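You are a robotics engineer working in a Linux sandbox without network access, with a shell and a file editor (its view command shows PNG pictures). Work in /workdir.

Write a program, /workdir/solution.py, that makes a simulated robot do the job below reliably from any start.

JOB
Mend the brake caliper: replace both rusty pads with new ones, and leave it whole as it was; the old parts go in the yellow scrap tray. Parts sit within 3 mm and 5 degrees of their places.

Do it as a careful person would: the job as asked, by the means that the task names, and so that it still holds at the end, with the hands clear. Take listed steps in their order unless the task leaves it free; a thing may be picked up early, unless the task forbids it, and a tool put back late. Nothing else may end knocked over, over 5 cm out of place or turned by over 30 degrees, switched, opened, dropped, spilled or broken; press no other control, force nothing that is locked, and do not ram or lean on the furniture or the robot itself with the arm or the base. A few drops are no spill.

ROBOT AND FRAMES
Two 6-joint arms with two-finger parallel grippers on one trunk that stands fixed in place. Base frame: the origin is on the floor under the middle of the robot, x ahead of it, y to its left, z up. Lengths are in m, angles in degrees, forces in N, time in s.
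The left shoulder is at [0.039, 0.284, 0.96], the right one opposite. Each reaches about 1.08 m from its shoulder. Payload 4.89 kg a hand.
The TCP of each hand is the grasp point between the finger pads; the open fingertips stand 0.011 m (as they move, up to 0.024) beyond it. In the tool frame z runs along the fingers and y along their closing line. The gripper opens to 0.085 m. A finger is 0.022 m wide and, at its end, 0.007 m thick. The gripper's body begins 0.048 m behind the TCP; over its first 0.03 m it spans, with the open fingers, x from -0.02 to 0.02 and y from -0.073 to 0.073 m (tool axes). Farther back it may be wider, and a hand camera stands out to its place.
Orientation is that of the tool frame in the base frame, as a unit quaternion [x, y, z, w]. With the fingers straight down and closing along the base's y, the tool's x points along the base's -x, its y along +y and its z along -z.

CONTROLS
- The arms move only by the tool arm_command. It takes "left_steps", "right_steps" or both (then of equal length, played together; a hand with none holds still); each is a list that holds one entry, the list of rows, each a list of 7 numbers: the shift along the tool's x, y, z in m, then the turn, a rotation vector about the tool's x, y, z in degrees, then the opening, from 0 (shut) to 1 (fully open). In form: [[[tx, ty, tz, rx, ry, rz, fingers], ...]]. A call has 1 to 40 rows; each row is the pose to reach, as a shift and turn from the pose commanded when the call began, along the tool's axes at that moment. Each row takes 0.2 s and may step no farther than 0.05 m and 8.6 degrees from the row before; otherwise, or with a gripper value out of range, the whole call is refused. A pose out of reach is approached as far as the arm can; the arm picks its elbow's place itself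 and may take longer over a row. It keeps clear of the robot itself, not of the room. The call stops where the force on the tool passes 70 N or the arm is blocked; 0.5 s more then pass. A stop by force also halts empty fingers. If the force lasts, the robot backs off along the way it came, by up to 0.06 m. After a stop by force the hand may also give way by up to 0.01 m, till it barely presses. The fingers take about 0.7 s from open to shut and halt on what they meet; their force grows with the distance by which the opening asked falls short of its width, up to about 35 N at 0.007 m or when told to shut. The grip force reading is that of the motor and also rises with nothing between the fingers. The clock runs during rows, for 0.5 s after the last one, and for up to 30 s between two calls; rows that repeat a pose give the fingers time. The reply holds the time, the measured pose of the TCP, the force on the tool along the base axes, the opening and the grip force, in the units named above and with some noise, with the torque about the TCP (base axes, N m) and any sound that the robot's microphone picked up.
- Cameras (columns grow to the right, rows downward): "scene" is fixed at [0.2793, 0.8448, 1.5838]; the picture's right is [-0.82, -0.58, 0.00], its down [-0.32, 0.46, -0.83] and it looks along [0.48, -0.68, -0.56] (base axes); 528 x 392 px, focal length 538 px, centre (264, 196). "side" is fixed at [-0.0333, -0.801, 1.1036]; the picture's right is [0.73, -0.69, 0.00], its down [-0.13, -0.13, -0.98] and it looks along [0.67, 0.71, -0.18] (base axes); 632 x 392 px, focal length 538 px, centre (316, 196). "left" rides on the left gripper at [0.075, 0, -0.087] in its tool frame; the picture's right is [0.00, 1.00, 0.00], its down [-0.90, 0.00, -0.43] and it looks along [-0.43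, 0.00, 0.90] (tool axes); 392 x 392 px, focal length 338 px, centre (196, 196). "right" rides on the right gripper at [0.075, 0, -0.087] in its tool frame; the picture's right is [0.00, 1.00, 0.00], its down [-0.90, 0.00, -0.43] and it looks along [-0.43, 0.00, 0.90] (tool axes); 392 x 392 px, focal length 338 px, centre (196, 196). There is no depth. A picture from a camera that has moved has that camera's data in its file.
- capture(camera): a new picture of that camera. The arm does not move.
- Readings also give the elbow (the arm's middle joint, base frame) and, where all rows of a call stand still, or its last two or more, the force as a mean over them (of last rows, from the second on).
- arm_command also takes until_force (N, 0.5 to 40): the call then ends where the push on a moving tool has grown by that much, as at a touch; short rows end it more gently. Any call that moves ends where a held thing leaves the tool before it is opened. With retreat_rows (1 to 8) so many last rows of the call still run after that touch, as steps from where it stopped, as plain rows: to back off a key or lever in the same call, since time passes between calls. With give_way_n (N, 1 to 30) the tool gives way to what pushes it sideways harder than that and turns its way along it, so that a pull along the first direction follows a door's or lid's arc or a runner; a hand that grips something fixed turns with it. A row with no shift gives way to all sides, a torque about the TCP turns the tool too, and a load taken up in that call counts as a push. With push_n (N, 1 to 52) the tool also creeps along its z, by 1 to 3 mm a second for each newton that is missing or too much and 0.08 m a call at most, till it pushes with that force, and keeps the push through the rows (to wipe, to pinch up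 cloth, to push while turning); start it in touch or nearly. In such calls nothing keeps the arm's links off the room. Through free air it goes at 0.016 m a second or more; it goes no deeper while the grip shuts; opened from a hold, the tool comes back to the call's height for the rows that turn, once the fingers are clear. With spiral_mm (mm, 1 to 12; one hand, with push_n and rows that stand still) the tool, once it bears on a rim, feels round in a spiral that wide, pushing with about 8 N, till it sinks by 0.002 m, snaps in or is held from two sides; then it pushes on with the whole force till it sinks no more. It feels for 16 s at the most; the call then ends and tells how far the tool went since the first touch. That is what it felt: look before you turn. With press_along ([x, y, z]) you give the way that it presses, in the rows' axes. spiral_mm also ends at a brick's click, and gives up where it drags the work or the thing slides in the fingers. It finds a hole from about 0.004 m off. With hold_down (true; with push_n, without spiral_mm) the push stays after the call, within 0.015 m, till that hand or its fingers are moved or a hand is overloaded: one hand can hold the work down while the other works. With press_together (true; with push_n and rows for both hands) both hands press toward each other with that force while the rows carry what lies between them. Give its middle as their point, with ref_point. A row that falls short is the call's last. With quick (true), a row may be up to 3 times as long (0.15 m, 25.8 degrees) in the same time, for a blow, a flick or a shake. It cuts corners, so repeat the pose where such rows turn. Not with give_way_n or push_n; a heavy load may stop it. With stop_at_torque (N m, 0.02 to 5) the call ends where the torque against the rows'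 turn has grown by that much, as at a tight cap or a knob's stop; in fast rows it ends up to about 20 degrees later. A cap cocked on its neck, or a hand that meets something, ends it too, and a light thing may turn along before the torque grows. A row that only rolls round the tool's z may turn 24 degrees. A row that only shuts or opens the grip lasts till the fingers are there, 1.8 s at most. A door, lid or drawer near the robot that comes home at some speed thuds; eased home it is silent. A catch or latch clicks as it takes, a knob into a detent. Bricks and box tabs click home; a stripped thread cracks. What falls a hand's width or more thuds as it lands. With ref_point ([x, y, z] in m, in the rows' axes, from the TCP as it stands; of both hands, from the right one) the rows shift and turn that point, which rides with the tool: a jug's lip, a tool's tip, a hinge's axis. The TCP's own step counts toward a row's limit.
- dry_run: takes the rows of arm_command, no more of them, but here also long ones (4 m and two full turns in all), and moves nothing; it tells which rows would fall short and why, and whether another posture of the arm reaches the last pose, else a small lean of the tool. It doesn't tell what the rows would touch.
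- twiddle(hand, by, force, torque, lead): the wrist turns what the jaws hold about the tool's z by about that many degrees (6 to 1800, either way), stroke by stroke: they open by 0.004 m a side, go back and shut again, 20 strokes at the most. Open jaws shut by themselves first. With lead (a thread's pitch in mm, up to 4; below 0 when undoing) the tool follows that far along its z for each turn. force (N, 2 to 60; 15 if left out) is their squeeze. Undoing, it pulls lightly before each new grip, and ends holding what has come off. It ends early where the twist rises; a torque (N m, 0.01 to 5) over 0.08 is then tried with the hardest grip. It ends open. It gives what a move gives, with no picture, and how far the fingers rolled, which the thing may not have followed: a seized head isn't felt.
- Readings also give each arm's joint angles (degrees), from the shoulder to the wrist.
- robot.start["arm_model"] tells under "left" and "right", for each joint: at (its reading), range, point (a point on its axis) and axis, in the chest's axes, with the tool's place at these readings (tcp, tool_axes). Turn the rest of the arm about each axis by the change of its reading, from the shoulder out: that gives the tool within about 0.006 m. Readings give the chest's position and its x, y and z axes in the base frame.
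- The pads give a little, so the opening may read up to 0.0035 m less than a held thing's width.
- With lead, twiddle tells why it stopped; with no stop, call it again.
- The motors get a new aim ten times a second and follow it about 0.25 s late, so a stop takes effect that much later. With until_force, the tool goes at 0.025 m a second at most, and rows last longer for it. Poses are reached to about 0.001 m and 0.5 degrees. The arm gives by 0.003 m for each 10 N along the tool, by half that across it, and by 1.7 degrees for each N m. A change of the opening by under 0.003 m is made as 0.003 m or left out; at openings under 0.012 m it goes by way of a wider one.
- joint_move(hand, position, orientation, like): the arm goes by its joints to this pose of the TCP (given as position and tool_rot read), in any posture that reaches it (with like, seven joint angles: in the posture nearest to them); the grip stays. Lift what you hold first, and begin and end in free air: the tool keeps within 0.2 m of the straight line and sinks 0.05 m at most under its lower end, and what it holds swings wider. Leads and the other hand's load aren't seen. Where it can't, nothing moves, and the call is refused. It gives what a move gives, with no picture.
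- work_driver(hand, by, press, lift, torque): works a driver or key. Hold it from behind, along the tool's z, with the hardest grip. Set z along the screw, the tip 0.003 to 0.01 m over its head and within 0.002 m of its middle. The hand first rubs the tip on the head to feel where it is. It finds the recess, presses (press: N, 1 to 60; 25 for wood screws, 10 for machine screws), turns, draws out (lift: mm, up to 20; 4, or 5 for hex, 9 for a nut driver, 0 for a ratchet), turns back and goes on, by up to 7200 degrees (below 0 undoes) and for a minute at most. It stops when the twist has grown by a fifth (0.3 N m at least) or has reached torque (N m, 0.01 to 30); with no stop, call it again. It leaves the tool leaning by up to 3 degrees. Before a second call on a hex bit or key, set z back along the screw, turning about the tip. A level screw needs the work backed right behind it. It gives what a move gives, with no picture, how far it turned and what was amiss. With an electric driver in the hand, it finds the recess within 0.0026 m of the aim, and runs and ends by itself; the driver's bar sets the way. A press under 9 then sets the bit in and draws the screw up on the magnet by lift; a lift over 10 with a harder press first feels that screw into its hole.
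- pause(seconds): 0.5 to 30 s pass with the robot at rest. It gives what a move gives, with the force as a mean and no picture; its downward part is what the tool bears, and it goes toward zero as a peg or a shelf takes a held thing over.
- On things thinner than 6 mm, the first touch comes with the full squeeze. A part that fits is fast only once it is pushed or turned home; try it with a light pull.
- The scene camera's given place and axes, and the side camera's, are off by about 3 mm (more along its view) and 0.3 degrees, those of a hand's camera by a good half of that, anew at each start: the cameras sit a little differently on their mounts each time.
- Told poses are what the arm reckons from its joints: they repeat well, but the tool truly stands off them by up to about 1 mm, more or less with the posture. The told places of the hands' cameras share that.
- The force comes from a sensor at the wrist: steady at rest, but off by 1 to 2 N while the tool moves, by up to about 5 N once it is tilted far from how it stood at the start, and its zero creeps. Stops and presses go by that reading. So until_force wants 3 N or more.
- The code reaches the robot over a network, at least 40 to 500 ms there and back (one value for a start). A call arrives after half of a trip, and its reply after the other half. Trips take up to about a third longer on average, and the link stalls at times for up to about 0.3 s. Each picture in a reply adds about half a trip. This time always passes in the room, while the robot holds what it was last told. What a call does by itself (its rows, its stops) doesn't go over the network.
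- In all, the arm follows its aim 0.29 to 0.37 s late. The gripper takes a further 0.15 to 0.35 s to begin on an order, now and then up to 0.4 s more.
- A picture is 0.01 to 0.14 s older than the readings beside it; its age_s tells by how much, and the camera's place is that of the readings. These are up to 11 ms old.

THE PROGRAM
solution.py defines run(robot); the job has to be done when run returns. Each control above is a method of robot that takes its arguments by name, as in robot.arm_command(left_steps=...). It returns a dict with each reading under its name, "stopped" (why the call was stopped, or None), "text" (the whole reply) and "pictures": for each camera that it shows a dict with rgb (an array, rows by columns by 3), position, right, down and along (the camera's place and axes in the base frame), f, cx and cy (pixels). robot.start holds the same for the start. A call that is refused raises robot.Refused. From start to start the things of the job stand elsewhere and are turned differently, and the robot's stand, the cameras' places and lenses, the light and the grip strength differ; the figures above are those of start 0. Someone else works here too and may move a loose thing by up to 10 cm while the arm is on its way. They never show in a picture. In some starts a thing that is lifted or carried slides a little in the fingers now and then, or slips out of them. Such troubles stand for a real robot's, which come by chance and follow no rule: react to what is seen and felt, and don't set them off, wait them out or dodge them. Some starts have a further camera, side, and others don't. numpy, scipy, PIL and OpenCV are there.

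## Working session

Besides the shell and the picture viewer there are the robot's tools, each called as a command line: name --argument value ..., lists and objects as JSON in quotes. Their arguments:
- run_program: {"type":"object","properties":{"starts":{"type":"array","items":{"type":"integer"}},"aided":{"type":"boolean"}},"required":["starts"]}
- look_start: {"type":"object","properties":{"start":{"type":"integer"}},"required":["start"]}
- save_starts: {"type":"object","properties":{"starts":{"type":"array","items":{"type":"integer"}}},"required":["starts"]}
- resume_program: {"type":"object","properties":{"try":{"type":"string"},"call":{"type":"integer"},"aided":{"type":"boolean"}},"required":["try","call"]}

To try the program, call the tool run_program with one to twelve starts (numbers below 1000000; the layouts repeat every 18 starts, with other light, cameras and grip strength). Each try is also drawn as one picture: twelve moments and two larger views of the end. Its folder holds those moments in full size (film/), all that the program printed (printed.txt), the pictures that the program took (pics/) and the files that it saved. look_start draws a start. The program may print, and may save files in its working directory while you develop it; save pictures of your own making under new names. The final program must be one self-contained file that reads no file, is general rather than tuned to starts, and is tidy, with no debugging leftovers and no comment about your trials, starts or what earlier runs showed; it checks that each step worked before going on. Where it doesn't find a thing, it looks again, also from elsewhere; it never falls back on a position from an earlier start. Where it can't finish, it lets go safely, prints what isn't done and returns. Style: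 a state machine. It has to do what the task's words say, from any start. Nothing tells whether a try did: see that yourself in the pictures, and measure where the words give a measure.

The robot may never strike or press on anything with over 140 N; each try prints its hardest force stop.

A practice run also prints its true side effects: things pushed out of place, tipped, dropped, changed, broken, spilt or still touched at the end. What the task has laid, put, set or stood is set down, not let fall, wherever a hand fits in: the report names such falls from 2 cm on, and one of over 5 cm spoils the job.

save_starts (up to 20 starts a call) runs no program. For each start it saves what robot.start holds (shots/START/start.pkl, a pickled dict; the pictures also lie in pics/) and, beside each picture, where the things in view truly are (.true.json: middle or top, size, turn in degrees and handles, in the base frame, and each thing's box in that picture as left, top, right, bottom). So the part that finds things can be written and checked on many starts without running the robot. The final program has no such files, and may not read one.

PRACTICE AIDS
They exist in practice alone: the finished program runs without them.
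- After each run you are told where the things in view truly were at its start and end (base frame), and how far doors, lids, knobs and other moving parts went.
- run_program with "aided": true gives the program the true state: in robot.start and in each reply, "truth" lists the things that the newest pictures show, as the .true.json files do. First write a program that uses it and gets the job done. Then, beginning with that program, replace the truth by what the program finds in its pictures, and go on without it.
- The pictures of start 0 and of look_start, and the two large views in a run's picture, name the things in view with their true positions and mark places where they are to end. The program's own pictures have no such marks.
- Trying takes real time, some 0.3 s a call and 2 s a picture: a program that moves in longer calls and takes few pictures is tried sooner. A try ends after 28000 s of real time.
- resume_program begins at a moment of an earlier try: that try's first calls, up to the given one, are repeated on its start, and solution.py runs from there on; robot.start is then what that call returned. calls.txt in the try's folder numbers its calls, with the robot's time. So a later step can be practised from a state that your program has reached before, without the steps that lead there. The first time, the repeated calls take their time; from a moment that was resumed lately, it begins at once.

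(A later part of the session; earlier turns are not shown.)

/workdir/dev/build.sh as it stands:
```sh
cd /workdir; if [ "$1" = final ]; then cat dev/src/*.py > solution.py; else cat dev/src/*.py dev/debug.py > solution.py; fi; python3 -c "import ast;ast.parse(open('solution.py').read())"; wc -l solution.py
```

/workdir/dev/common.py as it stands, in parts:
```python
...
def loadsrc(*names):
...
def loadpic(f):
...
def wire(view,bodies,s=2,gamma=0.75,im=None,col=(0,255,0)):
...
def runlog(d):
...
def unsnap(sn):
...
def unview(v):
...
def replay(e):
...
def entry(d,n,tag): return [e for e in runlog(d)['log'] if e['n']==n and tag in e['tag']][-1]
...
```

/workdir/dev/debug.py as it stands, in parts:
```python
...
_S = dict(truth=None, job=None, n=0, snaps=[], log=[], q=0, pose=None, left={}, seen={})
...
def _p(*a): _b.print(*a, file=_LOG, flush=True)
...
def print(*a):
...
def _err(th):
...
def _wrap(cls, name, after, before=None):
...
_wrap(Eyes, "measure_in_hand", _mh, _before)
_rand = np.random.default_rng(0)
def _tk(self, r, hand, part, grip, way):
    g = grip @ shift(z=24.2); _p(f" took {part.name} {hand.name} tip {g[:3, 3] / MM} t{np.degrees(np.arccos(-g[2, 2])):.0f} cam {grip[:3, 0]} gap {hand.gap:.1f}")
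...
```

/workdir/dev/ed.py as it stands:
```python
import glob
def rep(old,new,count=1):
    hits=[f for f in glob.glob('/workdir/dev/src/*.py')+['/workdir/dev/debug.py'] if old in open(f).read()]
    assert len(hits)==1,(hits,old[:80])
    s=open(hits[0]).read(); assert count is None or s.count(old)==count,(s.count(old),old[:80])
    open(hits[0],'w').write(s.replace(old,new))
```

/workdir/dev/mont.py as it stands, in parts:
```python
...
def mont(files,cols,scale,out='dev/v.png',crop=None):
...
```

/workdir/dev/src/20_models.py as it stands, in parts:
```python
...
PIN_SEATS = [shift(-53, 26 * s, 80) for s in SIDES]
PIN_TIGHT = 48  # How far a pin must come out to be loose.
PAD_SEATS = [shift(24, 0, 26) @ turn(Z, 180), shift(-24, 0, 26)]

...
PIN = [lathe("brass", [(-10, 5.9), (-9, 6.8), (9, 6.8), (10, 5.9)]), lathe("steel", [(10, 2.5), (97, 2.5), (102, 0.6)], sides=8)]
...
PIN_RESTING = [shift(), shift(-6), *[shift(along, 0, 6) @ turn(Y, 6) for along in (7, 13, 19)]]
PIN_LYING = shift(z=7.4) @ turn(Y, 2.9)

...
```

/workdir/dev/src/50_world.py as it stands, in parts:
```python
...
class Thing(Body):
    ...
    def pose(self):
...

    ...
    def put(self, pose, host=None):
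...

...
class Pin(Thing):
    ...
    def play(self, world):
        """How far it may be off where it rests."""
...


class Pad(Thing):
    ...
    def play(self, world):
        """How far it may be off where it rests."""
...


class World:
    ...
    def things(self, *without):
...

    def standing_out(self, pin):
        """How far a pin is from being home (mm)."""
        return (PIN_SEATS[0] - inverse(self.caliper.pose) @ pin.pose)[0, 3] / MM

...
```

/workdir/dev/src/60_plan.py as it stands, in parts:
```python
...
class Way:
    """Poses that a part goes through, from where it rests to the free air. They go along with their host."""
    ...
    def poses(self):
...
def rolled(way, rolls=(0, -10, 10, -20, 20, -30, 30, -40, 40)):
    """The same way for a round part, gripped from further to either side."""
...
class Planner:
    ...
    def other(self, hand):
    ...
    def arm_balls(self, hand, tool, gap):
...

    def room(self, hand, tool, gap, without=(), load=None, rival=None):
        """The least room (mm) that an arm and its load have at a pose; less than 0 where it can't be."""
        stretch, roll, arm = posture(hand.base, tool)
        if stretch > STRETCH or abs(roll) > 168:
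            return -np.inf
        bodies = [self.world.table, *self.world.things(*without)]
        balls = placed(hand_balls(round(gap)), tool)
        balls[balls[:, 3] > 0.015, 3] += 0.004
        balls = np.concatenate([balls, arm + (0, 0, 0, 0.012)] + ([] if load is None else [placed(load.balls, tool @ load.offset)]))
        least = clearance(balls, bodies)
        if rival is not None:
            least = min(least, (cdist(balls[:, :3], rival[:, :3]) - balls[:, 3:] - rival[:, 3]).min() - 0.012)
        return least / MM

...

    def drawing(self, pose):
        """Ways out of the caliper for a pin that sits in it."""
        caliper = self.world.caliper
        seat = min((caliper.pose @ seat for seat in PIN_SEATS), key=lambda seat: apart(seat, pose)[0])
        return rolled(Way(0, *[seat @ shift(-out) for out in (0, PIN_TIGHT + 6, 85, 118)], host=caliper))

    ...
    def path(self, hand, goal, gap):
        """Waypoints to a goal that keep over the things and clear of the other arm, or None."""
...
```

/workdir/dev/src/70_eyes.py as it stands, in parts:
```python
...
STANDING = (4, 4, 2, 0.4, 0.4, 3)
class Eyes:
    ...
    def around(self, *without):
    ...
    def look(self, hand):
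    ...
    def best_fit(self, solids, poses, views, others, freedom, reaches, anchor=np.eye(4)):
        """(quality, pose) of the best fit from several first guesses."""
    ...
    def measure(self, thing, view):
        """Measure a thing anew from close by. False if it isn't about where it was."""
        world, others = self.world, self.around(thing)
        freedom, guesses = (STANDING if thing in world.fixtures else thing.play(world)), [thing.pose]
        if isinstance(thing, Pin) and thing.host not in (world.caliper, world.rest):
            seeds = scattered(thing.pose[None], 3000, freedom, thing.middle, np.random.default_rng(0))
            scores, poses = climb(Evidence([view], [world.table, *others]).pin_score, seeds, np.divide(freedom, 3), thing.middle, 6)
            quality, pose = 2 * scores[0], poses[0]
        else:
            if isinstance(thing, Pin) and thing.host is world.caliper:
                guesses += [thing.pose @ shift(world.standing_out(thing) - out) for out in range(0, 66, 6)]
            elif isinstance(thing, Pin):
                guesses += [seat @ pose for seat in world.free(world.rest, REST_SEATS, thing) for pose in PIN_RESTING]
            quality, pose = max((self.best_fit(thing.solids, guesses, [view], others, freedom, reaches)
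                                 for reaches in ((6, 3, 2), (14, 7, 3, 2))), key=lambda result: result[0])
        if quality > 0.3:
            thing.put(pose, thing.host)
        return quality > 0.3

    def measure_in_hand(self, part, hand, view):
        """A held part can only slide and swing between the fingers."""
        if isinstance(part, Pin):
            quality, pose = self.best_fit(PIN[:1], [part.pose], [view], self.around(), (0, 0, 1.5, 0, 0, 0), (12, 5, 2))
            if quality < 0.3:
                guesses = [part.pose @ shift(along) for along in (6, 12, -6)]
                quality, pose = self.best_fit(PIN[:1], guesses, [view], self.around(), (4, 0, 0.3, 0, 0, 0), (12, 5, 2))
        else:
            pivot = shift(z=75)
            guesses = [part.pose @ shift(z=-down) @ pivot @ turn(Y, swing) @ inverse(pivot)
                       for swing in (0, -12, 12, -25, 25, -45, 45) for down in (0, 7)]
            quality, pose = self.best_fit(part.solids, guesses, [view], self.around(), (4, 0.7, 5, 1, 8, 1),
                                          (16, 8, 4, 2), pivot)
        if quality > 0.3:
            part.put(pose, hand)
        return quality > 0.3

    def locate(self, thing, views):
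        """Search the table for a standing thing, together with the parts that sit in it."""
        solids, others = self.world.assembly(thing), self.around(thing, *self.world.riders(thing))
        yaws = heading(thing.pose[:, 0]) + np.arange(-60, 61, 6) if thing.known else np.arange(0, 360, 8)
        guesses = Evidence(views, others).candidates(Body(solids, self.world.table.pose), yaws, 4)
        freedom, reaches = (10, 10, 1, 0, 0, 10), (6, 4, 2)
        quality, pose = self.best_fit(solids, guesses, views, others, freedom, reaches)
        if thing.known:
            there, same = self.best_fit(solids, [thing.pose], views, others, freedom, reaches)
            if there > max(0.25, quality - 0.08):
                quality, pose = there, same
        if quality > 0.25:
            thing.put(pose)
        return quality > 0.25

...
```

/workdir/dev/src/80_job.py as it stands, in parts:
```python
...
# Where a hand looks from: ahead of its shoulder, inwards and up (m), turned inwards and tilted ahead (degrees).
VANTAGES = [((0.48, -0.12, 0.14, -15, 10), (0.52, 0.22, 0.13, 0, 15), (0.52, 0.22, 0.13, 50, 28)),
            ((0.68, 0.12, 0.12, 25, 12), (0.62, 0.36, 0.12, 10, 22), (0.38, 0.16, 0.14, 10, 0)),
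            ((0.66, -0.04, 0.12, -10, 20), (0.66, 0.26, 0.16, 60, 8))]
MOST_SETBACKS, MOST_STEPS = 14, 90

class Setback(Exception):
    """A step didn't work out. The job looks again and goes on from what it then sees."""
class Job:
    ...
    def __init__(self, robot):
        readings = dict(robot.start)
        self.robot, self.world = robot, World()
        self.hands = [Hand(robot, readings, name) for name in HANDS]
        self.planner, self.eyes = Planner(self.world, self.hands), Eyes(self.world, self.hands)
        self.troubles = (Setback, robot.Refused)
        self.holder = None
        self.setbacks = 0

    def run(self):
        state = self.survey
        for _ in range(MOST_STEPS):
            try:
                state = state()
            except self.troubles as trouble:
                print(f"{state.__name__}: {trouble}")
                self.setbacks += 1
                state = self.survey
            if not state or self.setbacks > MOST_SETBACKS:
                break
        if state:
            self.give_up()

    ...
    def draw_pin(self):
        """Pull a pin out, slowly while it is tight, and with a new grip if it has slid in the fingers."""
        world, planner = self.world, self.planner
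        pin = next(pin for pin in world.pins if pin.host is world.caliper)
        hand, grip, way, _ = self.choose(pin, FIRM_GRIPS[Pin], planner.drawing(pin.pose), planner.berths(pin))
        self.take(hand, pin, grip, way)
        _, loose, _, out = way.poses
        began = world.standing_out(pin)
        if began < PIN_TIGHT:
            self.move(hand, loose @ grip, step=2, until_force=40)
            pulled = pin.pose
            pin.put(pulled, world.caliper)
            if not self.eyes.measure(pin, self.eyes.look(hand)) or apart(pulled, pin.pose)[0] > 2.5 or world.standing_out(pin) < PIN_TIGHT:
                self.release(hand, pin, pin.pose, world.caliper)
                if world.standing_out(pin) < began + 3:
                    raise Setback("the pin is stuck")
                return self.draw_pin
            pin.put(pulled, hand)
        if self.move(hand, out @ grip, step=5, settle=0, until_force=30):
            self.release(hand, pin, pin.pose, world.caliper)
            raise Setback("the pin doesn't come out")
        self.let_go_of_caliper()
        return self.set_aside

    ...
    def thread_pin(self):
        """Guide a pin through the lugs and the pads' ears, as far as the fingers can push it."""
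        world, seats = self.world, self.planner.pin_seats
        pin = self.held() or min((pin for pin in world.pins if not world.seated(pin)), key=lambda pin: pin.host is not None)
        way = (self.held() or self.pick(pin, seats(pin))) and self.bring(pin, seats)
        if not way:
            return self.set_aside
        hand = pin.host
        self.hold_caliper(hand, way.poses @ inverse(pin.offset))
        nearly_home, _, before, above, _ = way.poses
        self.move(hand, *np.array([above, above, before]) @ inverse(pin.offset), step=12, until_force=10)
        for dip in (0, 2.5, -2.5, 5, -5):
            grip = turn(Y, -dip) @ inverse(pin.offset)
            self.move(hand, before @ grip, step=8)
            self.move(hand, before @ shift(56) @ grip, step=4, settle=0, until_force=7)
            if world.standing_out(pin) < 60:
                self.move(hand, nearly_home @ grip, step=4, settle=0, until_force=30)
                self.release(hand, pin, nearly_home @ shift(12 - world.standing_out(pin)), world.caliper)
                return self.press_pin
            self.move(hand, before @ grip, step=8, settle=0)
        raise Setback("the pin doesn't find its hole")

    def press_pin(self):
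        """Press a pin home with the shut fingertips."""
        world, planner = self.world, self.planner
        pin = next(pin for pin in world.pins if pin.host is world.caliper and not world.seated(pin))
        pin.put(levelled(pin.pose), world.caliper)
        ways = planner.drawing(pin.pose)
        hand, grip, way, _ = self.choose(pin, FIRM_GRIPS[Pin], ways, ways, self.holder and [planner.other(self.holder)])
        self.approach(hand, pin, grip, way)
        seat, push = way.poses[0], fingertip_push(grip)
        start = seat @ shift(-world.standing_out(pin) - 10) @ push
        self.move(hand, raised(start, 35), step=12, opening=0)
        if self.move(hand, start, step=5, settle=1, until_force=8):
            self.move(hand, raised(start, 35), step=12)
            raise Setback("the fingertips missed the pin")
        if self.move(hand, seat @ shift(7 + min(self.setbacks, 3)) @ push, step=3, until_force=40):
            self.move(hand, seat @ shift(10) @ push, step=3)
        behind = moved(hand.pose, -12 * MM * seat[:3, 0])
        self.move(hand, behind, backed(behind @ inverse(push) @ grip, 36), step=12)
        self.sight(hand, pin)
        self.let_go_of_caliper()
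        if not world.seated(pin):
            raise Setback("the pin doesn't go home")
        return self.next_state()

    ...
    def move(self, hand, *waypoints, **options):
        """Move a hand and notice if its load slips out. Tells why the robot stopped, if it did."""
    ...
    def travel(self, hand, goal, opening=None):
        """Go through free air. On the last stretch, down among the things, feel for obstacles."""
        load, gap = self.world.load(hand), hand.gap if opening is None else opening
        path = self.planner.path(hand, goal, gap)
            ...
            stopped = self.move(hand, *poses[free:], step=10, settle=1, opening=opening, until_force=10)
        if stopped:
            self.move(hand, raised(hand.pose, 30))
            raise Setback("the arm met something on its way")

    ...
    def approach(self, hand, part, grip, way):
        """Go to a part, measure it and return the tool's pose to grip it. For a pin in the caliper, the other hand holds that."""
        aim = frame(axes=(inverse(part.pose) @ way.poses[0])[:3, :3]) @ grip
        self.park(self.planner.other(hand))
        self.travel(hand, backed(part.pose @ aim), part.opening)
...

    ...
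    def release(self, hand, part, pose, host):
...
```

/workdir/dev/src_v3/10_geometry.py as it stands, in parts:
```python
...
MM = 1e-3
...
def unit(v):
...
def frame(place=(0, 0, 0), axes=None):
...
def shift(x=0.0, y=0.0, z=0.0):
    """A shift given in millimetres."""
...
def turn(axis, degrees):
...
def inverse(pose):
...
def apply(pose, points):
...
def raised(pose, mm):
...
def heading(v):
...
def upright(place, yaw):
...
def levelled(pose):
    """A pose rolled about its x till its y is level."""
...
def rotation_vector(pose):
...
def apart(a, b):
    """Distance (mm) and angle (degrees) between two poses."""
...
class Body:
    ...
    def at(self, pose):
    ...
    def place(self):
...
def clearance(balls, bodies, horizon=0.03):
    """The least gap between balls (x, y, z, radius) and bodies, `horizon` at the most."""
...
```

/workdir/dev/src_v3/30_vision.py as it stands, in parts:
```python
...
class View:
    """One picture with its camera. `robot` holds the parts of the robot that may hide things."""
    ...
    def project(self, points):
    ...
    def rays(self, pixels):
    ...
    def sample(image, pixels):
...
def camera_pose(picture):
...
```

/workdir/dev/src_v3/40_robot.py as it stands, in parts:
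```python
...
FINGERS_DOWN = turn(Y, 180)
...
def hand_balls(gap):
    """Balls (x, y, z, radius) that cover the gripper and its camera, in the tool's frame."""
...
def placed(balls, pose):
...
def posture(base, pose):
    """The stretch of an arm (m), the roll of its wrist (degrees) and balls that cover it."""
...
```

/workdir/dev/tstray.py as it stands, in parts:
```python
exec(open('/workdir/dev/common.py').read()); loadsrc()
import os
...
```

```bash
cd /workdir; cat > /tmp/t.py <<'EOF'
exec(open('/workdir/dev/common.py').read()); loadsrc()
ims=[]
for n,tag in ((55,'see pin'),(59,'see pin'),(206,'hand pin')):
    e=entry('015_start303',n,tag); ey,th,V=replay(e)
    im=wire(V[0],[th.at(e['pose'])],s=3)
    im0=wire(V[0],[],s=3)
    c=(V[0].project(apply(e['pose'],np.array([40,0,0])*MM))*3).astype(int)
    x0=np.clip(c[0]-110,0,1176-220); y0=np.clip(c[1]-280,0,1176-520)
    ims+= [im0[y0:y0+520,x0:x0+220], im[y0:y0+520,x0:x0+220]]
mont(ims,6,1)
EOF
python3 /tmp/t.py; ls shots/4/pics shots/13/pics; ls runs/015_start301/pics | head
```

```text
shots/13/pics:
000_left.json
000_left.png
000_left.true.json
000_right.json
000_right.png
000_right.true.json
000_scene.json
000_scene.png
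000_scene.true.json
000_side.json
000_side.png
000_side.true.json

shots/4/pics:
000_left.json
000_left.png
000_left.true.json
000_right.json
000_right.png
000_right.true.json
000_scene.json
000_scene.png
000_scene.true.json
000_side.json
000_side.png
000_side.true.json
000_left.json
000_left.png
000_right.json
000_right.png
000_scene.json
000_scene.png
000_side.json
000_side.png
004_right.json
004_right.png
```

View /workdir/dev/v.png

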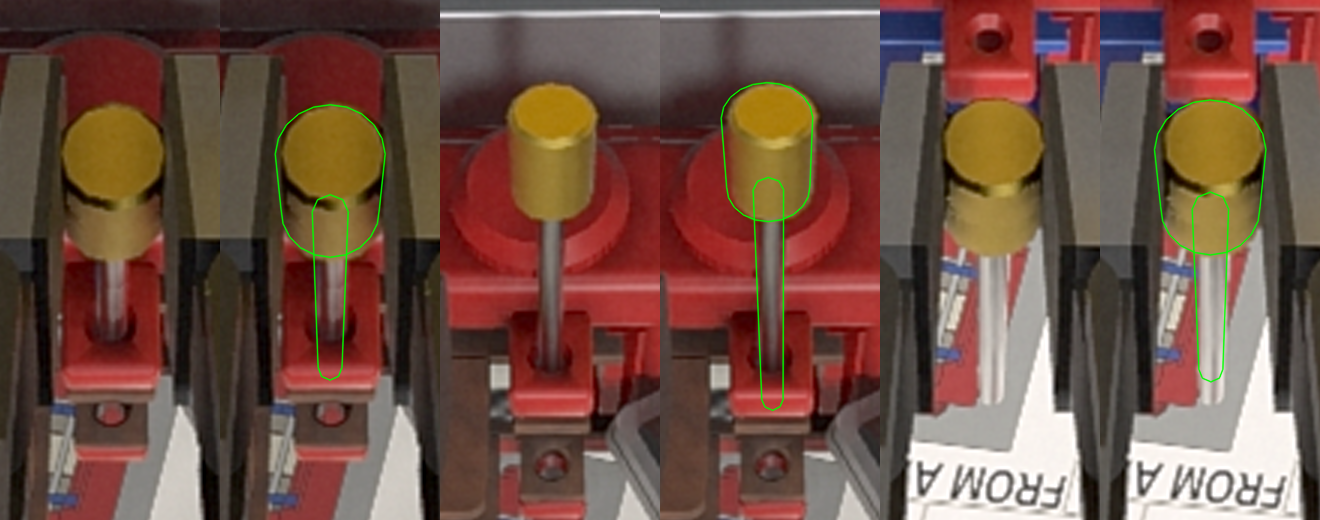

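```bash
cd /workdir; cat > dev/ttip.py <<'EOF'
exec(open('/workdir/dev/common.py').read()); loadsrc()
import os
def cases(prefixes):
    out=[]
    for p in prefixes:
        for d in sorted(glob.glob(f'/workdir/runs/{p}*')):
            r=os.path.basename(d)
            if not os.path.exists(d+'/log.pkl'): continue
            L=runlog(r)
            if not isinstance(L,dict) or 'truth' not in L: continue
            for e in L['log']:
                if e['tag']!='hand pin' or e['pose'] is None: continue
                c=apply(e['pose'],np.array([46,0,0])*MM)
                T=[t for t in L['truth'].get(e['n'],[]) if t['name']=='pad pin' and 'centre' in t and np.linalg.norm(t['centre']-c)<0.02]
                if T: out.append((r,e,T[0]))
    return out
if __name__=='__main__':
    C=cases(sys.argv[1:]); print(len(C)); print(C[0][2])
    ims=[];last=None
    for r,e,t in C:
        if last==(r,e['k'],tuple(np.round(t['centre'],2))): continue
        last=(r,e['k'],tuple(np.round(t['centre'],2)))
        v=unview(e['views'][0]); p=e['pose']
        a,b=v.project(apply(p,np.array([[10,0,0],[102,0,0]])*MM)); u=unit(b-a); n=np.array([-u[1],u[0]])
        px=b+np.arange(-45,30,0.5)[:,None,None]*u+np.arange(-11,11,0.5)[None,:,None]*n
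        im=(255*(v.sample(v.rgb,px)[:,:,::-1]/255)**0.75).astype(np.uint8).copy(); im[90,:5]=(0,255,0); im[90,-5:]=(0,255,0)
        ims.append(im)
    print(len(ims)); mont(ims[:168],28,1)
EOF
python3 dev/ttip.py 012 013 015
```

```text
209
{'name': 'pad pin', 'centre': [0.819, -0.209, 0.832], 'size': [0.014, 0.014, 0.112], 'yaw': -90.0, 'tilt': 89, 'foot_top_z': [0.824, 0.84]}
109
```

View /workdir/dev/v.png

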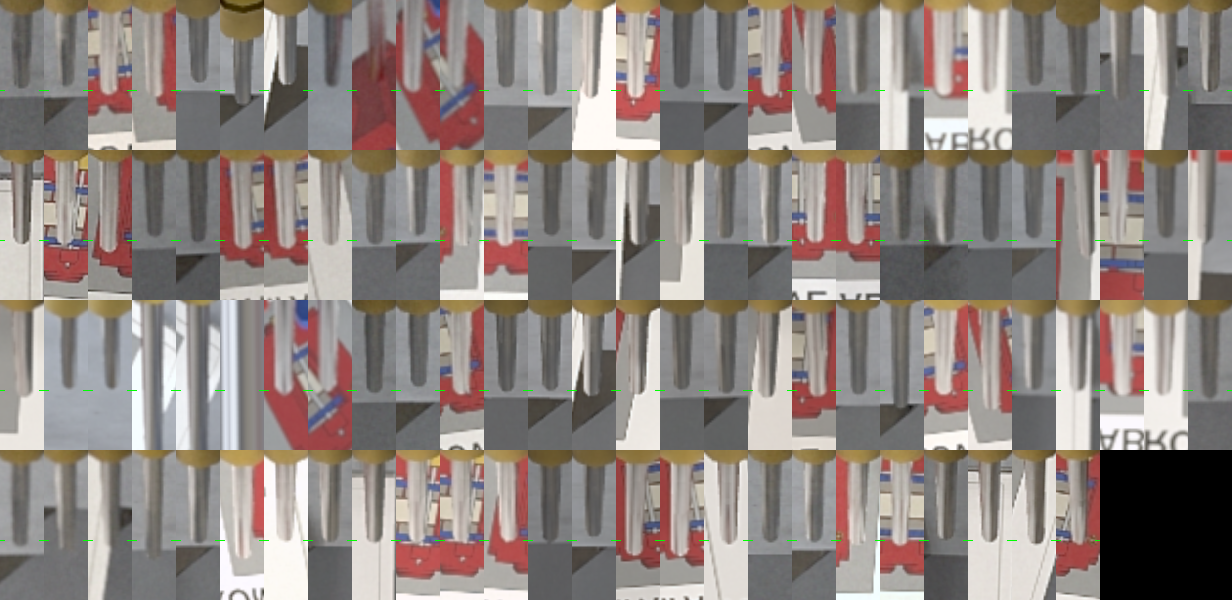

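```bash
cd /workdir; cat > /tmp/t.py <<'EOF'
exec(open('/workdir/dev/common.py').read()); loadsrc()
import os
rows=[]
for d in sorted(glob.glob('/workdir/runs/0*')):
    r=os.path.basename(d)
    if not os.path.exists(d+'/log.pkl') or r<'011': continue
    try: L=runlog(r)
    except Exception: continue
    if not isinstance(L,dict) or 'truth' not in L: continue
    for e in L['log']:
        if e['tag'] not in('see pin','seek pin') or e['pose'] is None: continue
        T=L['truth'].get(e['n'],[])
        cal=[t for t in T if t['name']=='red caliper' and 'centre' in t]
        if not cal: continue
        w,H=unsnap(e['before'])
        C=upright(np.array([*cal[0]['centre'][:2],0.74]),heading(w.caliper.pose[:,0]))
        loc=apply(inverse(w.caliper.pose),apply(e['pose'],np.array([46,0,0])*MM))/MM
        if abs(loc[2]-80)>3 or abs(abs(loc[1])-26)>3 or loc[0]>-22: continue
        for t in T:
            if t['name']=='pad pin' and 'centre' in t:
                p=apply(inverse(C),t['centre'])/MM
                if abs(p[1]-loc[1])<8 and abs(p[2]-80)<15: rows.append((round(-7-p[0],1),round(-7-loc[0],1),round(p[2],1),t.get('tilt'),t.get('foot_top_z'),r,e['n'],e['tag'],round(e['q'],2)))
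for x in sorted(rows):
    if not(50<x[0]<58 and x[3] in (89,90,91) and x[5]>'015'): print(*x)
print([round(x[0]-x[1],1) for x in rows if 50<x[0]<58 and x[3] in (89,90,91) and x[5]>'015'])
EOF
python3 /tmp/t.py
cat > /tmp/t2.py <<'EOF'
exec(open('/workdir/dev/common.py').read()); loadsrc()
ims=[cv2.imread(f) for f in ['shots/4/pics/000_side.png','shots/13/pics/000_side.png','runs/015_start301/pics/000_side.png','runs/015_start310/pics/000_side.png']]
mont([cv2.resize(i,(632,392)) for i in ims if i is not None],2,1)
for f in ['shots/4/pics/000_side.json','shots/13/pics/000_side.json']: print(open(f).read()[:330].replace('\n','').replace(' ',''))
EOF
python3 /tmp/t2.py
```

```text
14.7 16.1 80.0 90 [0.811, 0.829] 015_start307 143 see pin 0.6
15.3 15.3 80.0 90 [0.811, 0.829] 013_start202 98 see pin 0.62
15.5 15.5 80.0 90 [0.811, 0.829] 013_start202 86 seek pin 0.56
15.8 16.1 80.0 90 [0.811, 0.829] 012_start104 139 see pin 0.61
16.0 17.3 80.0 90 [0.811, 0.829] 012_start118 139 see pin 0.63
16.1 16.0 80.0 90 [0.811, 0.829] 012_start118 170 see pin 0.62
16.1 16.8 80.0 90 [0.811, 0.829] 015_start311 143 see pin 0.61
16.2 15.1 80.0 90 [0.811, 0.829] 012_start111 200 see pin 0.58
16.2 17.8 80.0 90 [0.811, 0.829] 015_start311 174 see pin 0.62
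16.3 16.7 80.0 90 [0.811, 0.829] 015_start308 174 see pin 0.69
16.3 17.1 80.0 90 [0.811, 0.829] 011_start6 168 see pin 0.6
16.3 17.7 80.0 90 [0.811, 0.829] 013_start202 127 see pin 0.58
16.4 16.2 80.0 90 [0.811, 0.829] 013_start202 115 seek pin 0.56
16.4 16.8 80.0 90 [0.811, 0.829] 011_start0 170 see pin 0.6
16.6 16.7 80.0 90 [0.809, 0.83] 011_start22 140 see pin 0.54
16.7 17.0 80.0 91 [0.811, 0.829] 012_start102 156 see pin 0.66
16.8 17.2 80.0 90 [0.811, 0.829] 015_start308 143 see pin 0.69
16.8 17.4 80.0 90 [0.811, 0.829] 015_start302 143 see pin 0.63
17.0 17.7 80.0 91 [0.811, 0.829] 012_start105 139 see pin 0.65
17.1 17.9 80.0 90 [0.811, 0.829] 011_start0 139 see pin 0.65
17.1 17.9 80.0 90 [0.811, 0.829] 012_start109 139 see pin 0.61
17.3 17.7 80.0 91 [0.811, 0.829] 015_start306 180 see pin 0.66
17.3 18.1 80.0 91 [0.811, 0.829] 012_start110 170 see pin 0.58
17.5 17.3 80.0 90 [0.811, 0.829] 013_start211 403 see pin 0.61
17.6 17.7 80.0 90 [0.812, 0.828] 012_start117 170 see pin 0.56
17.8 16.8 80.0 90 [0.811, 0.829] 015_start305 170 see pin 0.6
17.8 18.6 80.0 90 [0.811, 0.829] 012_start101 174 see pin 0.62
17.8 18.8 80.0 90 [0.811, 0.829] 015_start304 174 see pin 0.64
17.9 18.2 80.0 90 [0.811, 0.828] 012_start101 143 see pin 0.61
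18.0 16.9 80.0 91 [0.811, 0.829] 012_start117 139 see pin 0.6
18.0 18.5 80.0 90 [0.811, 0.829] 013_start207 159 see pin 0.65
18.2 19.2 80.0 91 [0.811, 0.829] 011_start4 138 see pin 0.54
18.6 18.3 80.0 90 [0.812, 0.828] 015_start300 143 see pin 0.64
18.8 19.5 80.0 91 [0.811, 0.829] 013_start213 180 see pin 0.65
19.0 19.0 80.0 90 [0.81, 0.83] 012_start103 141 see pin 0.73
19.1 19.3 80.0 90 [0.811, 0.829] 015_start309 174 see pin 0.58
19.2 18.4 80.0 90 [0.811, 0.829] 012_start107 159 see pin 0.58
19.2 18.6 80.0 90 [0.811, 0.829] 012_start111 139 see pin 0.62
19.2 19.5 80.0 90 [0.811, 0.829] 012_start106 168 see pin 0.66
19.5 19.8 80.0 91 [0.811, 0.829] 012_start110 139 see pin 0.62
19.8 20.6 80.0 90 [0.811, 0.829] 015_start302 174 see pin 0.67
20.2 19.9 80.0 90 [0.811, 0.829] 012_start107 190 see pin 0.56
20.3 22.2 80.0 91 [0.811, 0.829] 015_start307 174 see pin 0.63
20.5 21.0 80.0 90 [0.811, 0.829] 011_start22 170 see pin 0.6
20.7 20.1 80.0 90 [0.81, 0.83] 013_start211 372 see pin 0.42
20.7 20.2 80.0 90 [0.811, 0.828] 012_start106 212 seek pin 0.72
20.7 20.4 80.0 90 [0.811, 0.828] 012_start106 224 see pin 0.56
20.8 21.0 80.0 90 [0.811, 0.829] 011_start4 168 see pin 0.47
20.9 16.2 80.0 90 [0.811, 0.828] 012_start106 199 see pin 0
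21.2 22.4 80.0 91 [0.811, 0.829] 015_start309 143 see pin 0.66
21.9 22.2 80.0 90 [0.81, 0.83] 013_start206 188 see pin 0.65
22.6 22.7 80.0 90 [0.811, 0.829] 013_start207 190 see pin 0.62
23.7 24.4 80.0 91 [0.811, 0.829] 015_start303 183 see pin 0.68
24.8 24.6 80.0 90 [0.81, 0.83] 012_start103 175 see pin 0.6
26.8 25.6 80.0 90 [0.811, 0.829] 013_start202 144 seek pin 0.57
26.8 26.6 80.0 90 [0.811, 0.829] 013_start202 156 see pin 0.65
28.7 29.0 80.0 90 [0.813, 0.828] 012_start106 64 seek pin 0.68
28.9 28.9 80.0 90 [0.813, 0.827] 012_start106 76 see pin 0.57
31.3 31.7 80.0 90 [0.811, 0.829] 015_start303 258 see pin 0.7
31.8 31.8 80.0 90 [0.809, 0.83] 013_start206 240 see pin 0.7
39.2 40.2 80.0 91 [0.811, 0.829] 012_start104 170 see pin 0.73
39.3 38.2 80.0 90 [0.811, 0.828] 015_start304 143 see pin 0.73
39.6 37.9 80.0 90 [0.811, 0.829] 015_start306 149 see pin 0.81
42.1 42.5 80.0 90 [0.811, 0.829] 015_start300 174 see pin 0.69
43.4 45.6 79.0 91 [0.81, 0.829] 012_start109 170 see pin 0.71
44.3 42.9 79.0 91 [0.81, 0.829] 012_start111 170 see pin 0.78
55.3 59.3 78.0 94 [0.806, 0.829] 015_start303 81 seek pin 0.55
55.3 59.7 78.0 94 [0.806, 0.829] 015_start303 93 see pin 0.58
55.7 59.5 78.0 95 [0.806, 0.829] 015_start303 59 see pin 0.57
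55.9 60.8 78.0 95 [0.804, 0.831] 015_start306 34 see pin 0.78
[np.float64(2.6), np.float64(2.4), np.float64(3.5), np.float64(2.4), np.float64(1.8), np.float64(3.5), np.float64(2.7), np.float64(2.5), np.float64(1.7), np.float64(1.1), np.float64(5.2), np.float64(3.4), np.float64(3.1), np.float64(2.8), np.float64(3.7), np.float64(4.2), np.float64(2.2), np.float64(2.7), np.float64(4.2), np.float64(4.0)]
{"position":[0.038,-0.7311,1.3663],"right":[0.7254,-0.6883,0.0],"down":[-0.2632,-0.2774,-0.924],"along":[0.636,0.6703,-0.3824],"f":538.5,"cx":316.0,"cy":196.0,"age_s":0.116}
{"position":[2.121,-0.5302,1.4958],"right":[0.3563,0.9344,0.0],"down":[0.3658,-0.1395,-0.9202],"along":[-0.8598,0.3278,-0.3915],"f":538.5,"cx":316.0,"cy":196.0,"age_s":0.04}
```

View /workdir/dev/v.png

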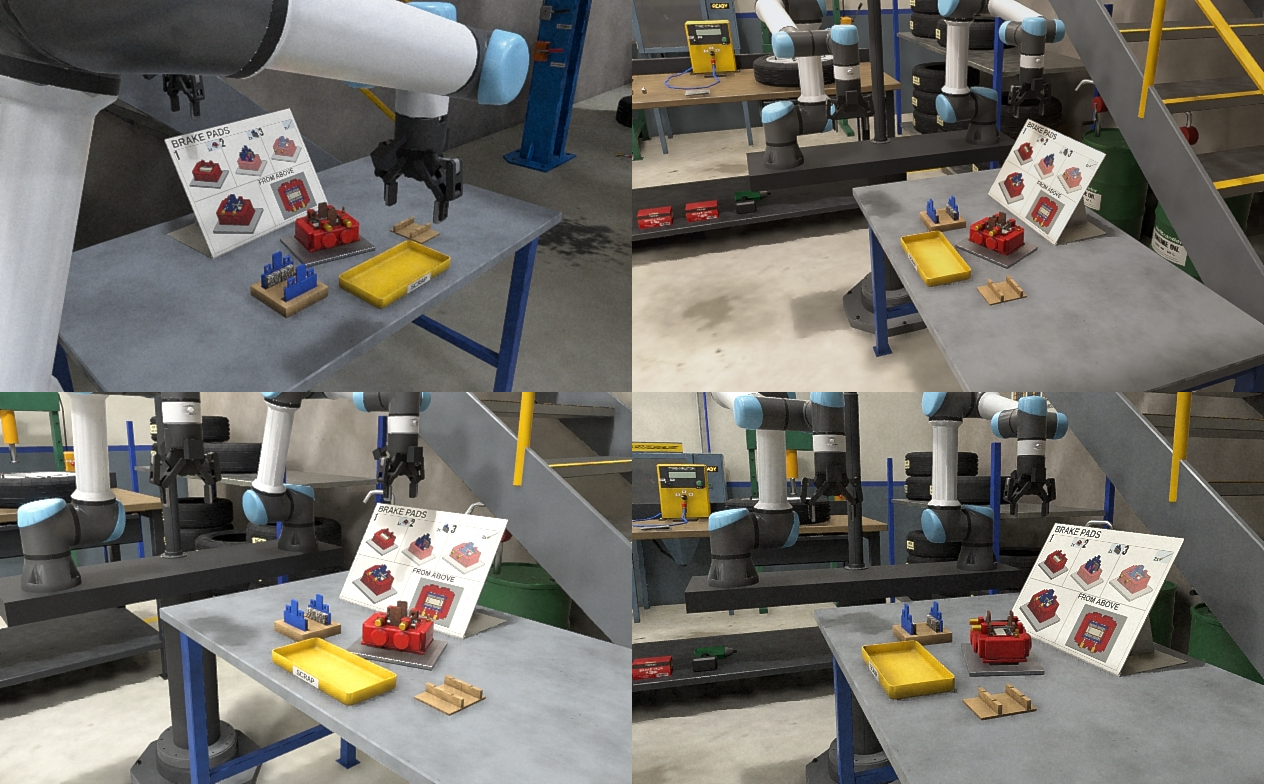

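```bash
cd /workdir; cat > /tmp/t.py <<'EOF'
exec(open('/workdir/dev/common.py').read()); loadsrc()
import os
np.set_printoptions(precision=3,suppress=True,linewidth=200)
def V(f):
    p=loadpic(f); return View(p,camera_pose(p))
a,b,c,d=V('shots/4/pics/000_side.png'),V('shots/13/pics/000_side.png'),V('runs/015_start301/pics/000_side.png'),V('runs/015_start310/pics/000_side.png')
for v in (b,c,d): print(v.origin)
# railing post foot
obs=[(b,(1143-632,117)),(c,(519,485-392)),(d,(1175-632,501-392))]
A=np.zeros((3,3));B=np.zeros(3)
for v,p in obs:
    r=unit(v.rays(np.array(p,float))); M=np.eye(3)-np.outer(r,r); A+=M; B+=M@v.origin
P=np.linalg.solve(A,B); print('post',P,[v.project(P)-p for v,p in obs])
base=np.array([0.06,0.42,0.96])
w,H=unsnap(runlog('015_start301')['snaps'][0]); print([(h.name,h.base,h.pose[:3,3]) for h in H])
base=H[1].base
goal=upright(base+(0.48,0.12,0.14),15)@turn(Y,-10)@FINGERS_DOWN
for p in (H[1].home,H[1].pose,goal):
    B=posture(base,p)[2]; k=(B[:,1]+B[:,3]).argmax(); print(B[k],(B[:,1]+B[:,3]).max())
res={}
for dd in sorted(glob.glob('/workdir/runs/01[1235]*')):
    r=os.path.basename(dd)
    if not os.path.exists(dd+'/log.pkl'): continue
    L=runlog(r); turned=int(r.split('start')[1])%9==4
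    for e in L['log']:
        for n,base,home,pose,gap in e['before']['hands']:
            B=np.concatenate([posture(base,pose)[2],placed(hand_balls(round(gap)),pose)])
            res.setdefault((turned,n),{}); m=(np.abs(B[:,1])+B[:,3]).max(); res[turned,n][r]=max(m,res[turned,n].get(r,0))
for k,v in res.items(): print(k,np.sort(list(v.values()))[::-1][:22])
EOF
python3 /tmp/t.py
```

```text
[ 2.121 -0.53   1.496]
[ 1.636 -0.721  1.199]
[ 1.862 -0.375  1.119]
post [0.806 0.62  1.066] [array([-0.151, -0.121]), array([0.043, 0.115]), array([0.161, 0.011])]
[('right', array([ 0.06, -0.42,  0.96]), array([ 0.45 , -0.379,  1.12 ])), ('left', array([0.06, 0.42, 0.96]), array([0.517, 0.485, 1.136]))]
[0.314 0.512 1.362 0.046] 0.5575097443274986
[0.326 0.58  1.363 0.046] 0.6260728596218768
[0.332 0.616 1.322 0.046] 0.6616894146105273
(False, 'right') [0.613 0.61  0.61  0.577 0.569 0.569 0.568 0.568 0.568 0.567 0.559 0.559 0.559 0.559 0.558 0.558 0.558 0.558 0.558 0.558 0.558 0.558]
(False, 'left') [0.56  0.56  0.559 0.559 0.559 0.559 0.559 0.559 0.559 0.559 0.559 0.559 0.559 0.559 0.558 0.558 0.558 0.558 0.558 0.558 0.558 0.558]
(True, 'right') [0.559 0.558 0.558 0.558 0.557]
(True, 'left') [0.56  0.559 0.559 0.558 0.558]
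```

```bash
cd /workdir; cat > /tmp/e.py <<'EOF'
exec(open('/workdir/dev/ed.py').read())
rep('''VANTAGES = [((0.48, -0.12, 0.14, -15, 10), (0.52, 0.22, 0.13, 0, 15)''','''VANTAGES = [((0.46, 0.08, 0.14, -32, 15), (0.52, 0.22, 0.13, 0, 15)''')
rep('''((0.66, -0.04, 0.12, -10, 20), (0.66, 0.26, 0.16, 60, 8))]''','''((0.66, 0.06, 0.12, -25, 20), (0.66, 0.26, 0.16, 60, 8))]''')
rep('''        least = clearance(balls, bodies)
        if rival''','''        least = min(clearance(balls, bodies), self.lane(hand) - (hand.side * balls[:, 1] + balls[:, 3]).max())
        if rival''')
rep('''    def room(self, hand, tool, gap''','''    def lane(self, hand):
        """How far an arm may go to its side, where the room is unknown: just past its shoulder, unless a part lies out there."""
        return max([abs(hand.base[1]) + 0.18] + [hand.side * part.place[1] + 0.15 for part in self.world.things(*self.world.fixtures)])

    def room(self, hand, tool, gap''')
rep('''PIN_TIGHT = 48  # How far a pin must come out to be loose.
''','')
rep('''PIN_LYING =''','''# Till it is so far out of the caliper, a pin sits tight. Once it is loose, its head sags, which makes it look further out.
PIN_TIGHT, PIN_LOOSE, PIN_SAG = 42, 51, shift(4, 0, -5.5) @ turn(Y, -4.5)
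PIN_LYING =''')
rep('''for out in (0, PIN_TIGHT + 6, 85, 118)], host=caliper))''','''for out in (0, PIN_TIGHT, 80, 118)], host=caliper))''')
rep('''    def drawing(self, pose):
        """Ways out of the caliper for a pin that sits in it."""
        caliper = self.world.caliper
        seat = min((caliper.pose @ seat for seat in PIN_SEATS), key=lambda seat: apart(seat, pose)[0])
        return rolled(Way(0, *[seat @ shift(-out) for out in (0, PIN_TIGHT, 80, 118)], host=caliper))''','''    def drawing(self, pin):
        """Ways out of the caliper for a pin that sits in it."""
        seat = self.world.seat_of(pin)
        return rolled(Way(0, *[seat @ shift(-out) for out in (0, PIN_TIGHT, 80, 118)], host=self.world.caliper))''')
rep("planner.drawing(pin.pose), planner.berths","planner.drawing(pin), planner.berths")
rep('''        pin.put(levelled(pin.pose), world.caliper)
        ways = planner.drawing(pin.pose)''','''        ways = planner.drawing(pin)''')
rep('''    def standing_out(self, pin):''','''    def seat_of(self, pin):
        return min((self.caliper.pose @ seat for seat in PIN_SEATS), key=lambda seat: apart(seat, pin.pose)[0])

    def standing_out(self, pin):''')
rep('''        start = seat @ shift(-world.standing_out(pin) - 10) @ push''','''        start = frame(pin.place, seat[:3, :3]) @ shift(-10) @ push''')
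rep('''        aim = frame(axes=(inverse(part.pose) @ way.poses[0])[:3, :3]) @ grip
''','''        aim = turn(X, rotation_vector(inverse(part.pose) @ way.poses[0])[0]) @ grip
''')
rep('''        freedom, guesses = (STANDING if thing in world.fixtures else thing.play(world)), [thing.pose]
''','''        freedom, guesses = (STANDING if thing in world.fixtures else thing.play(world)), [thing.pose]
        threaded = isinstance(thing, Pin) and thing.host is world.caliper
''')
rep('''            if isinstance(thing, Pin) and thing.host is world.caliper:
                guesses += [thing.pose @ shift(world.standing_out(thing) - out) for out in range(0, 66, 6)]''','''            if threaded:
                guesses = [world.seat_of(thing) @ shift(-out) for out in (world.standing_out(thing), *range(0, 78, 6))]''')
rep('''            thing.put(pose, thing.host)
        return quality > 0.3
''','''            thing.put(pose, thing.host)
            if threaded and world.standing_out(thing) > PIN_LOOSE:
                thing.put(pose @ PIN_SAG, thing.host)
        return quality > 0.3
''')
rep('''            quality, pose = self.best_fit(PIN[:1], [part.pose], [view], self.around(), (0, 0, 1.5, 0, 0, 0), (12, 5, 2))
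            if quality < 0.3:
                guesses = [part.pose @ shift(along) for along in (6, 12, -6)]
                quality, pose = self.best_fit(PIN[:1], guesses, [view], self.around(), (4, 0, 0.3, 0, 0, 0), (12, 5, 2))
''','''            quality, pose = self.best_fit(PIN[:1], [part.pose], [view], self.around(), (0, 0, 1.5, 0, 0, 0), (12, 5, 2))
            if quality < 0.3:
                quality, pose = self.slid_pin(part, view)
''')
rep('''    def locate(self, thing, views):''','''    def slid_pin(self, pin, view):
        """(quality, pose) of a held pin that may have slid along itself."""
        guesses = [pin.pose @ shift(along) for along in (0, 6, 12, -6)]
        return self.best_fit(PIN[:1], guesses, [view], self.around(), (4, 0, 0.05, 0, 0, 0), (12, 5, 2))

    def locate(self, thing, views):''')
rep('''        _, loose, _, out = way.poses
        began = world.standing_out(pin)
        if began < PIN_TIGHT:
            self.move(hand, loose @ grip, step=2, until_force=40)
            pulled = pin.pose
            pin.put(pulled, world.caliper)
            if not self.eyes.measure(pin, self.eyes.look(hand)) or apart(pulled, pin.pose)[0] > 2.5 or world.standing_out(pin) < PIN_TIGHT:
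                self.release(hand, pin, pin.pose, world.caliper)
                if world.standing_out(pin) < began + 3:
                    raise Setback("the pin is stuck")
                return self.draw_pin
            pin.put(pulled, hand)
        if self.move(hand, out @ grip, step=5, settle=0, until_force=30):
''','''        _, nearly_loose, _, out = way.poses
        began = world.standing_out(pin)
        if began < PIN_TIGHT - 5:
            self.eyes.look(hand)
            stuck = self.move(hand, nearly_loose @ grip, step=2, until_force=40)
            quality, pose = self.eyes.slid_pin(pin, hand.look())
            slid = quality < 0.3 or apart(pose, pin.pose)[0] > 3
            pin.put(pose if quality >= 0.3 else pin.pose, hand)
            if stuck or slid:
                self.release(hand, pin, levelled(pin.pose), world.caliper)
                if world.standing_out(pin) < began + 3:
                    raise Setback("the pin is stuck")
                return self.draw_pin
        if self.move(hand, out @ grip, step=4, settle=0, until_force=40):
''')
rep('''                self.release(hand, pin, pin.pose, world.caliper)
            raise Setback("the pin doesn't come out")''' .replace('                self.release','            self.release'),'''            self.release(hand, pin, levelled(pin.pose), world.caliper)
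            raise Setback("the pin doesn't come out")''')
rep('''        for dip in (0, 2.5, -2.5, 5, -5):
            grip = turn(Y, -dip) @ inverse(pin.offset)''','''        for dip in (0, 2.5, -2.5, 5, -5, 7.5):
            grip = turn(Y, dip) @ inverse(pin.offset)''')
rep('''            if world.standing_out(pin) < 60:
                self.move(hand, nearly_home @ grip, step=4, settle=0, until_force=30)
                self.release(hand, pin, nearly_home @ shift(12 - world.standing_out(pin)), world.caliper)
                return self.press_pin''','''            # A pin that is in the holes resists being pushed home or, failing that, being pushed aside.
            if world.standing_out(pin) < 60 and (self.move(hand, nearly_home @ grip, step=4, settle=0, until_force=30)
                                                 or self.move(hand, nearly_home @ shift(y=5) @ grip, step=1.5, until_force=5)):
                self.release(hand, pin, world.seat_of(pin) @ shift(-world.standing_out(pin)), world.caliper)
                return self.press_pin''')
rep('''_rand = np.random.default_rng(0)
def _tk''','''_wrap(Eyes, "slid_pin", lambda self, r, pin, view: _p(f" #{_S['n']} slid q{r[0]:.2f} {r[0] and (inverse(pin.pose) @ r[1])[:3, 3] / MM} {_err(pin)}"))
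_rand = np.random.default_rng(0)
def _tk''')
EOF
python3 /tmp/e.py; bash dev/build.sh; grep -n "levelled" dev/src/*.py
cat > /tmp/t.py <<'EOF'
exec(open('/workdir/dev/common.py').read()); loadsrc()
np.set_printoptions(precision=3,suppress=True,linewidth=200)
for r in ('015_start303','012_start103'):
  e=[e for e in runlog(r)['log'] if e['tag'].startswith('see')][0]
  w,H=unsnap(e['before']); P=Planner(w,H)
  for h in H:
    o=P.other(h)
    for vs in VANTAGES:
        for ahead,inw,up,swing,tilt in vs:
            goal=upright(h.base+(ahead,-inw*h.side,up),-swing*h.side)@turn(Y,-tilt)@FINGERS_DOWN
            B=posture(h.base,goal)[2]
            print(h.name,(ahead,inw,swing),round(P.room(h,goal,85,rival=P.arm_balls(o,o.home,85)),1),round((h.side*B[:,1]+B[:,3]).max(),3),end=' | ')
    print()
  break
EOF
python3 /tmp/t.py
```

```text
1830 solution.py
dev/src/10_geometry.py:71:def levelled(pose):
dev/src/70_eyes.py:106:        return 2 * scores[0], levelled(poses[0])
dev/src/80_job.py:94:                self.release(hand, pin, levelled(pin.pose), world.caliper)
dev/src/80_job.py:99:            self.release(hand, pin, levelled(pin.pose), world.caliper)
right (0.46, 0.08, -32) 30.0 0.509 | right (0.52, 0.22, 0) 30.0 0.465 | right (0.52, 0.22, 50) 30.0 0.494 | right (0.68, 0.12, 25) 30.0 0.522 | right (0.62, 0.36, 10) 30.0 0.416 | right (0.38, 0.16, 10) 30.0 0.474 | right (0.66, 0.06, -25) 30.0 0.525 | right (0.66, 0.26, 60) 30.0 0.441 | 
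left (0.46, 0.08, -32) 30.0 0.508 | left (0.52, 0.22, 0) 30.0 0.465 | left (0.52, 0.22, 50) 30.0 0.493 | left (0.68, 0.12, 25) 30.0 0.522 | left (0.62, 0.36, 10) 30.0 0.416 | left (0.38, 0.16, 10) 30.0 0.474 | left (0.66, 0.06, -25) 30.0 0.525 | left (0.66, 0.26, 60) 30.0 0.441 | 
```

```bash
cd /workdir; cat > /tmp/e.py <<'EOF'
exec(open('/workdir/dev/ed.py').read())
rep("MOST_SETBACKS, MOST_STEPS = 14, 90","MOST_SETBACKS, MOST_BUMPS, MOST_STEPS = 14, 3, 90")
rep("        self.setbacks = 0\n","        self.setbacks = self.bumps = 0\n")
rep("if not state or self.setbacks > MOST_SETBACKS:","if not state or self.setbacks > MOST_SETBACKS or self.bumps > MOST_BUMPS:")
rep('''        if stopped:
            self.move(hand, raised(hand.pose, 30))''','''        if stopped:
            self.bumps += 1
            self.move(hand, raised(hand.pose, 30))''')
EOF
python3 /tmp/e.py; bash dev/build.sh
```

```text
1831 solution.py
```

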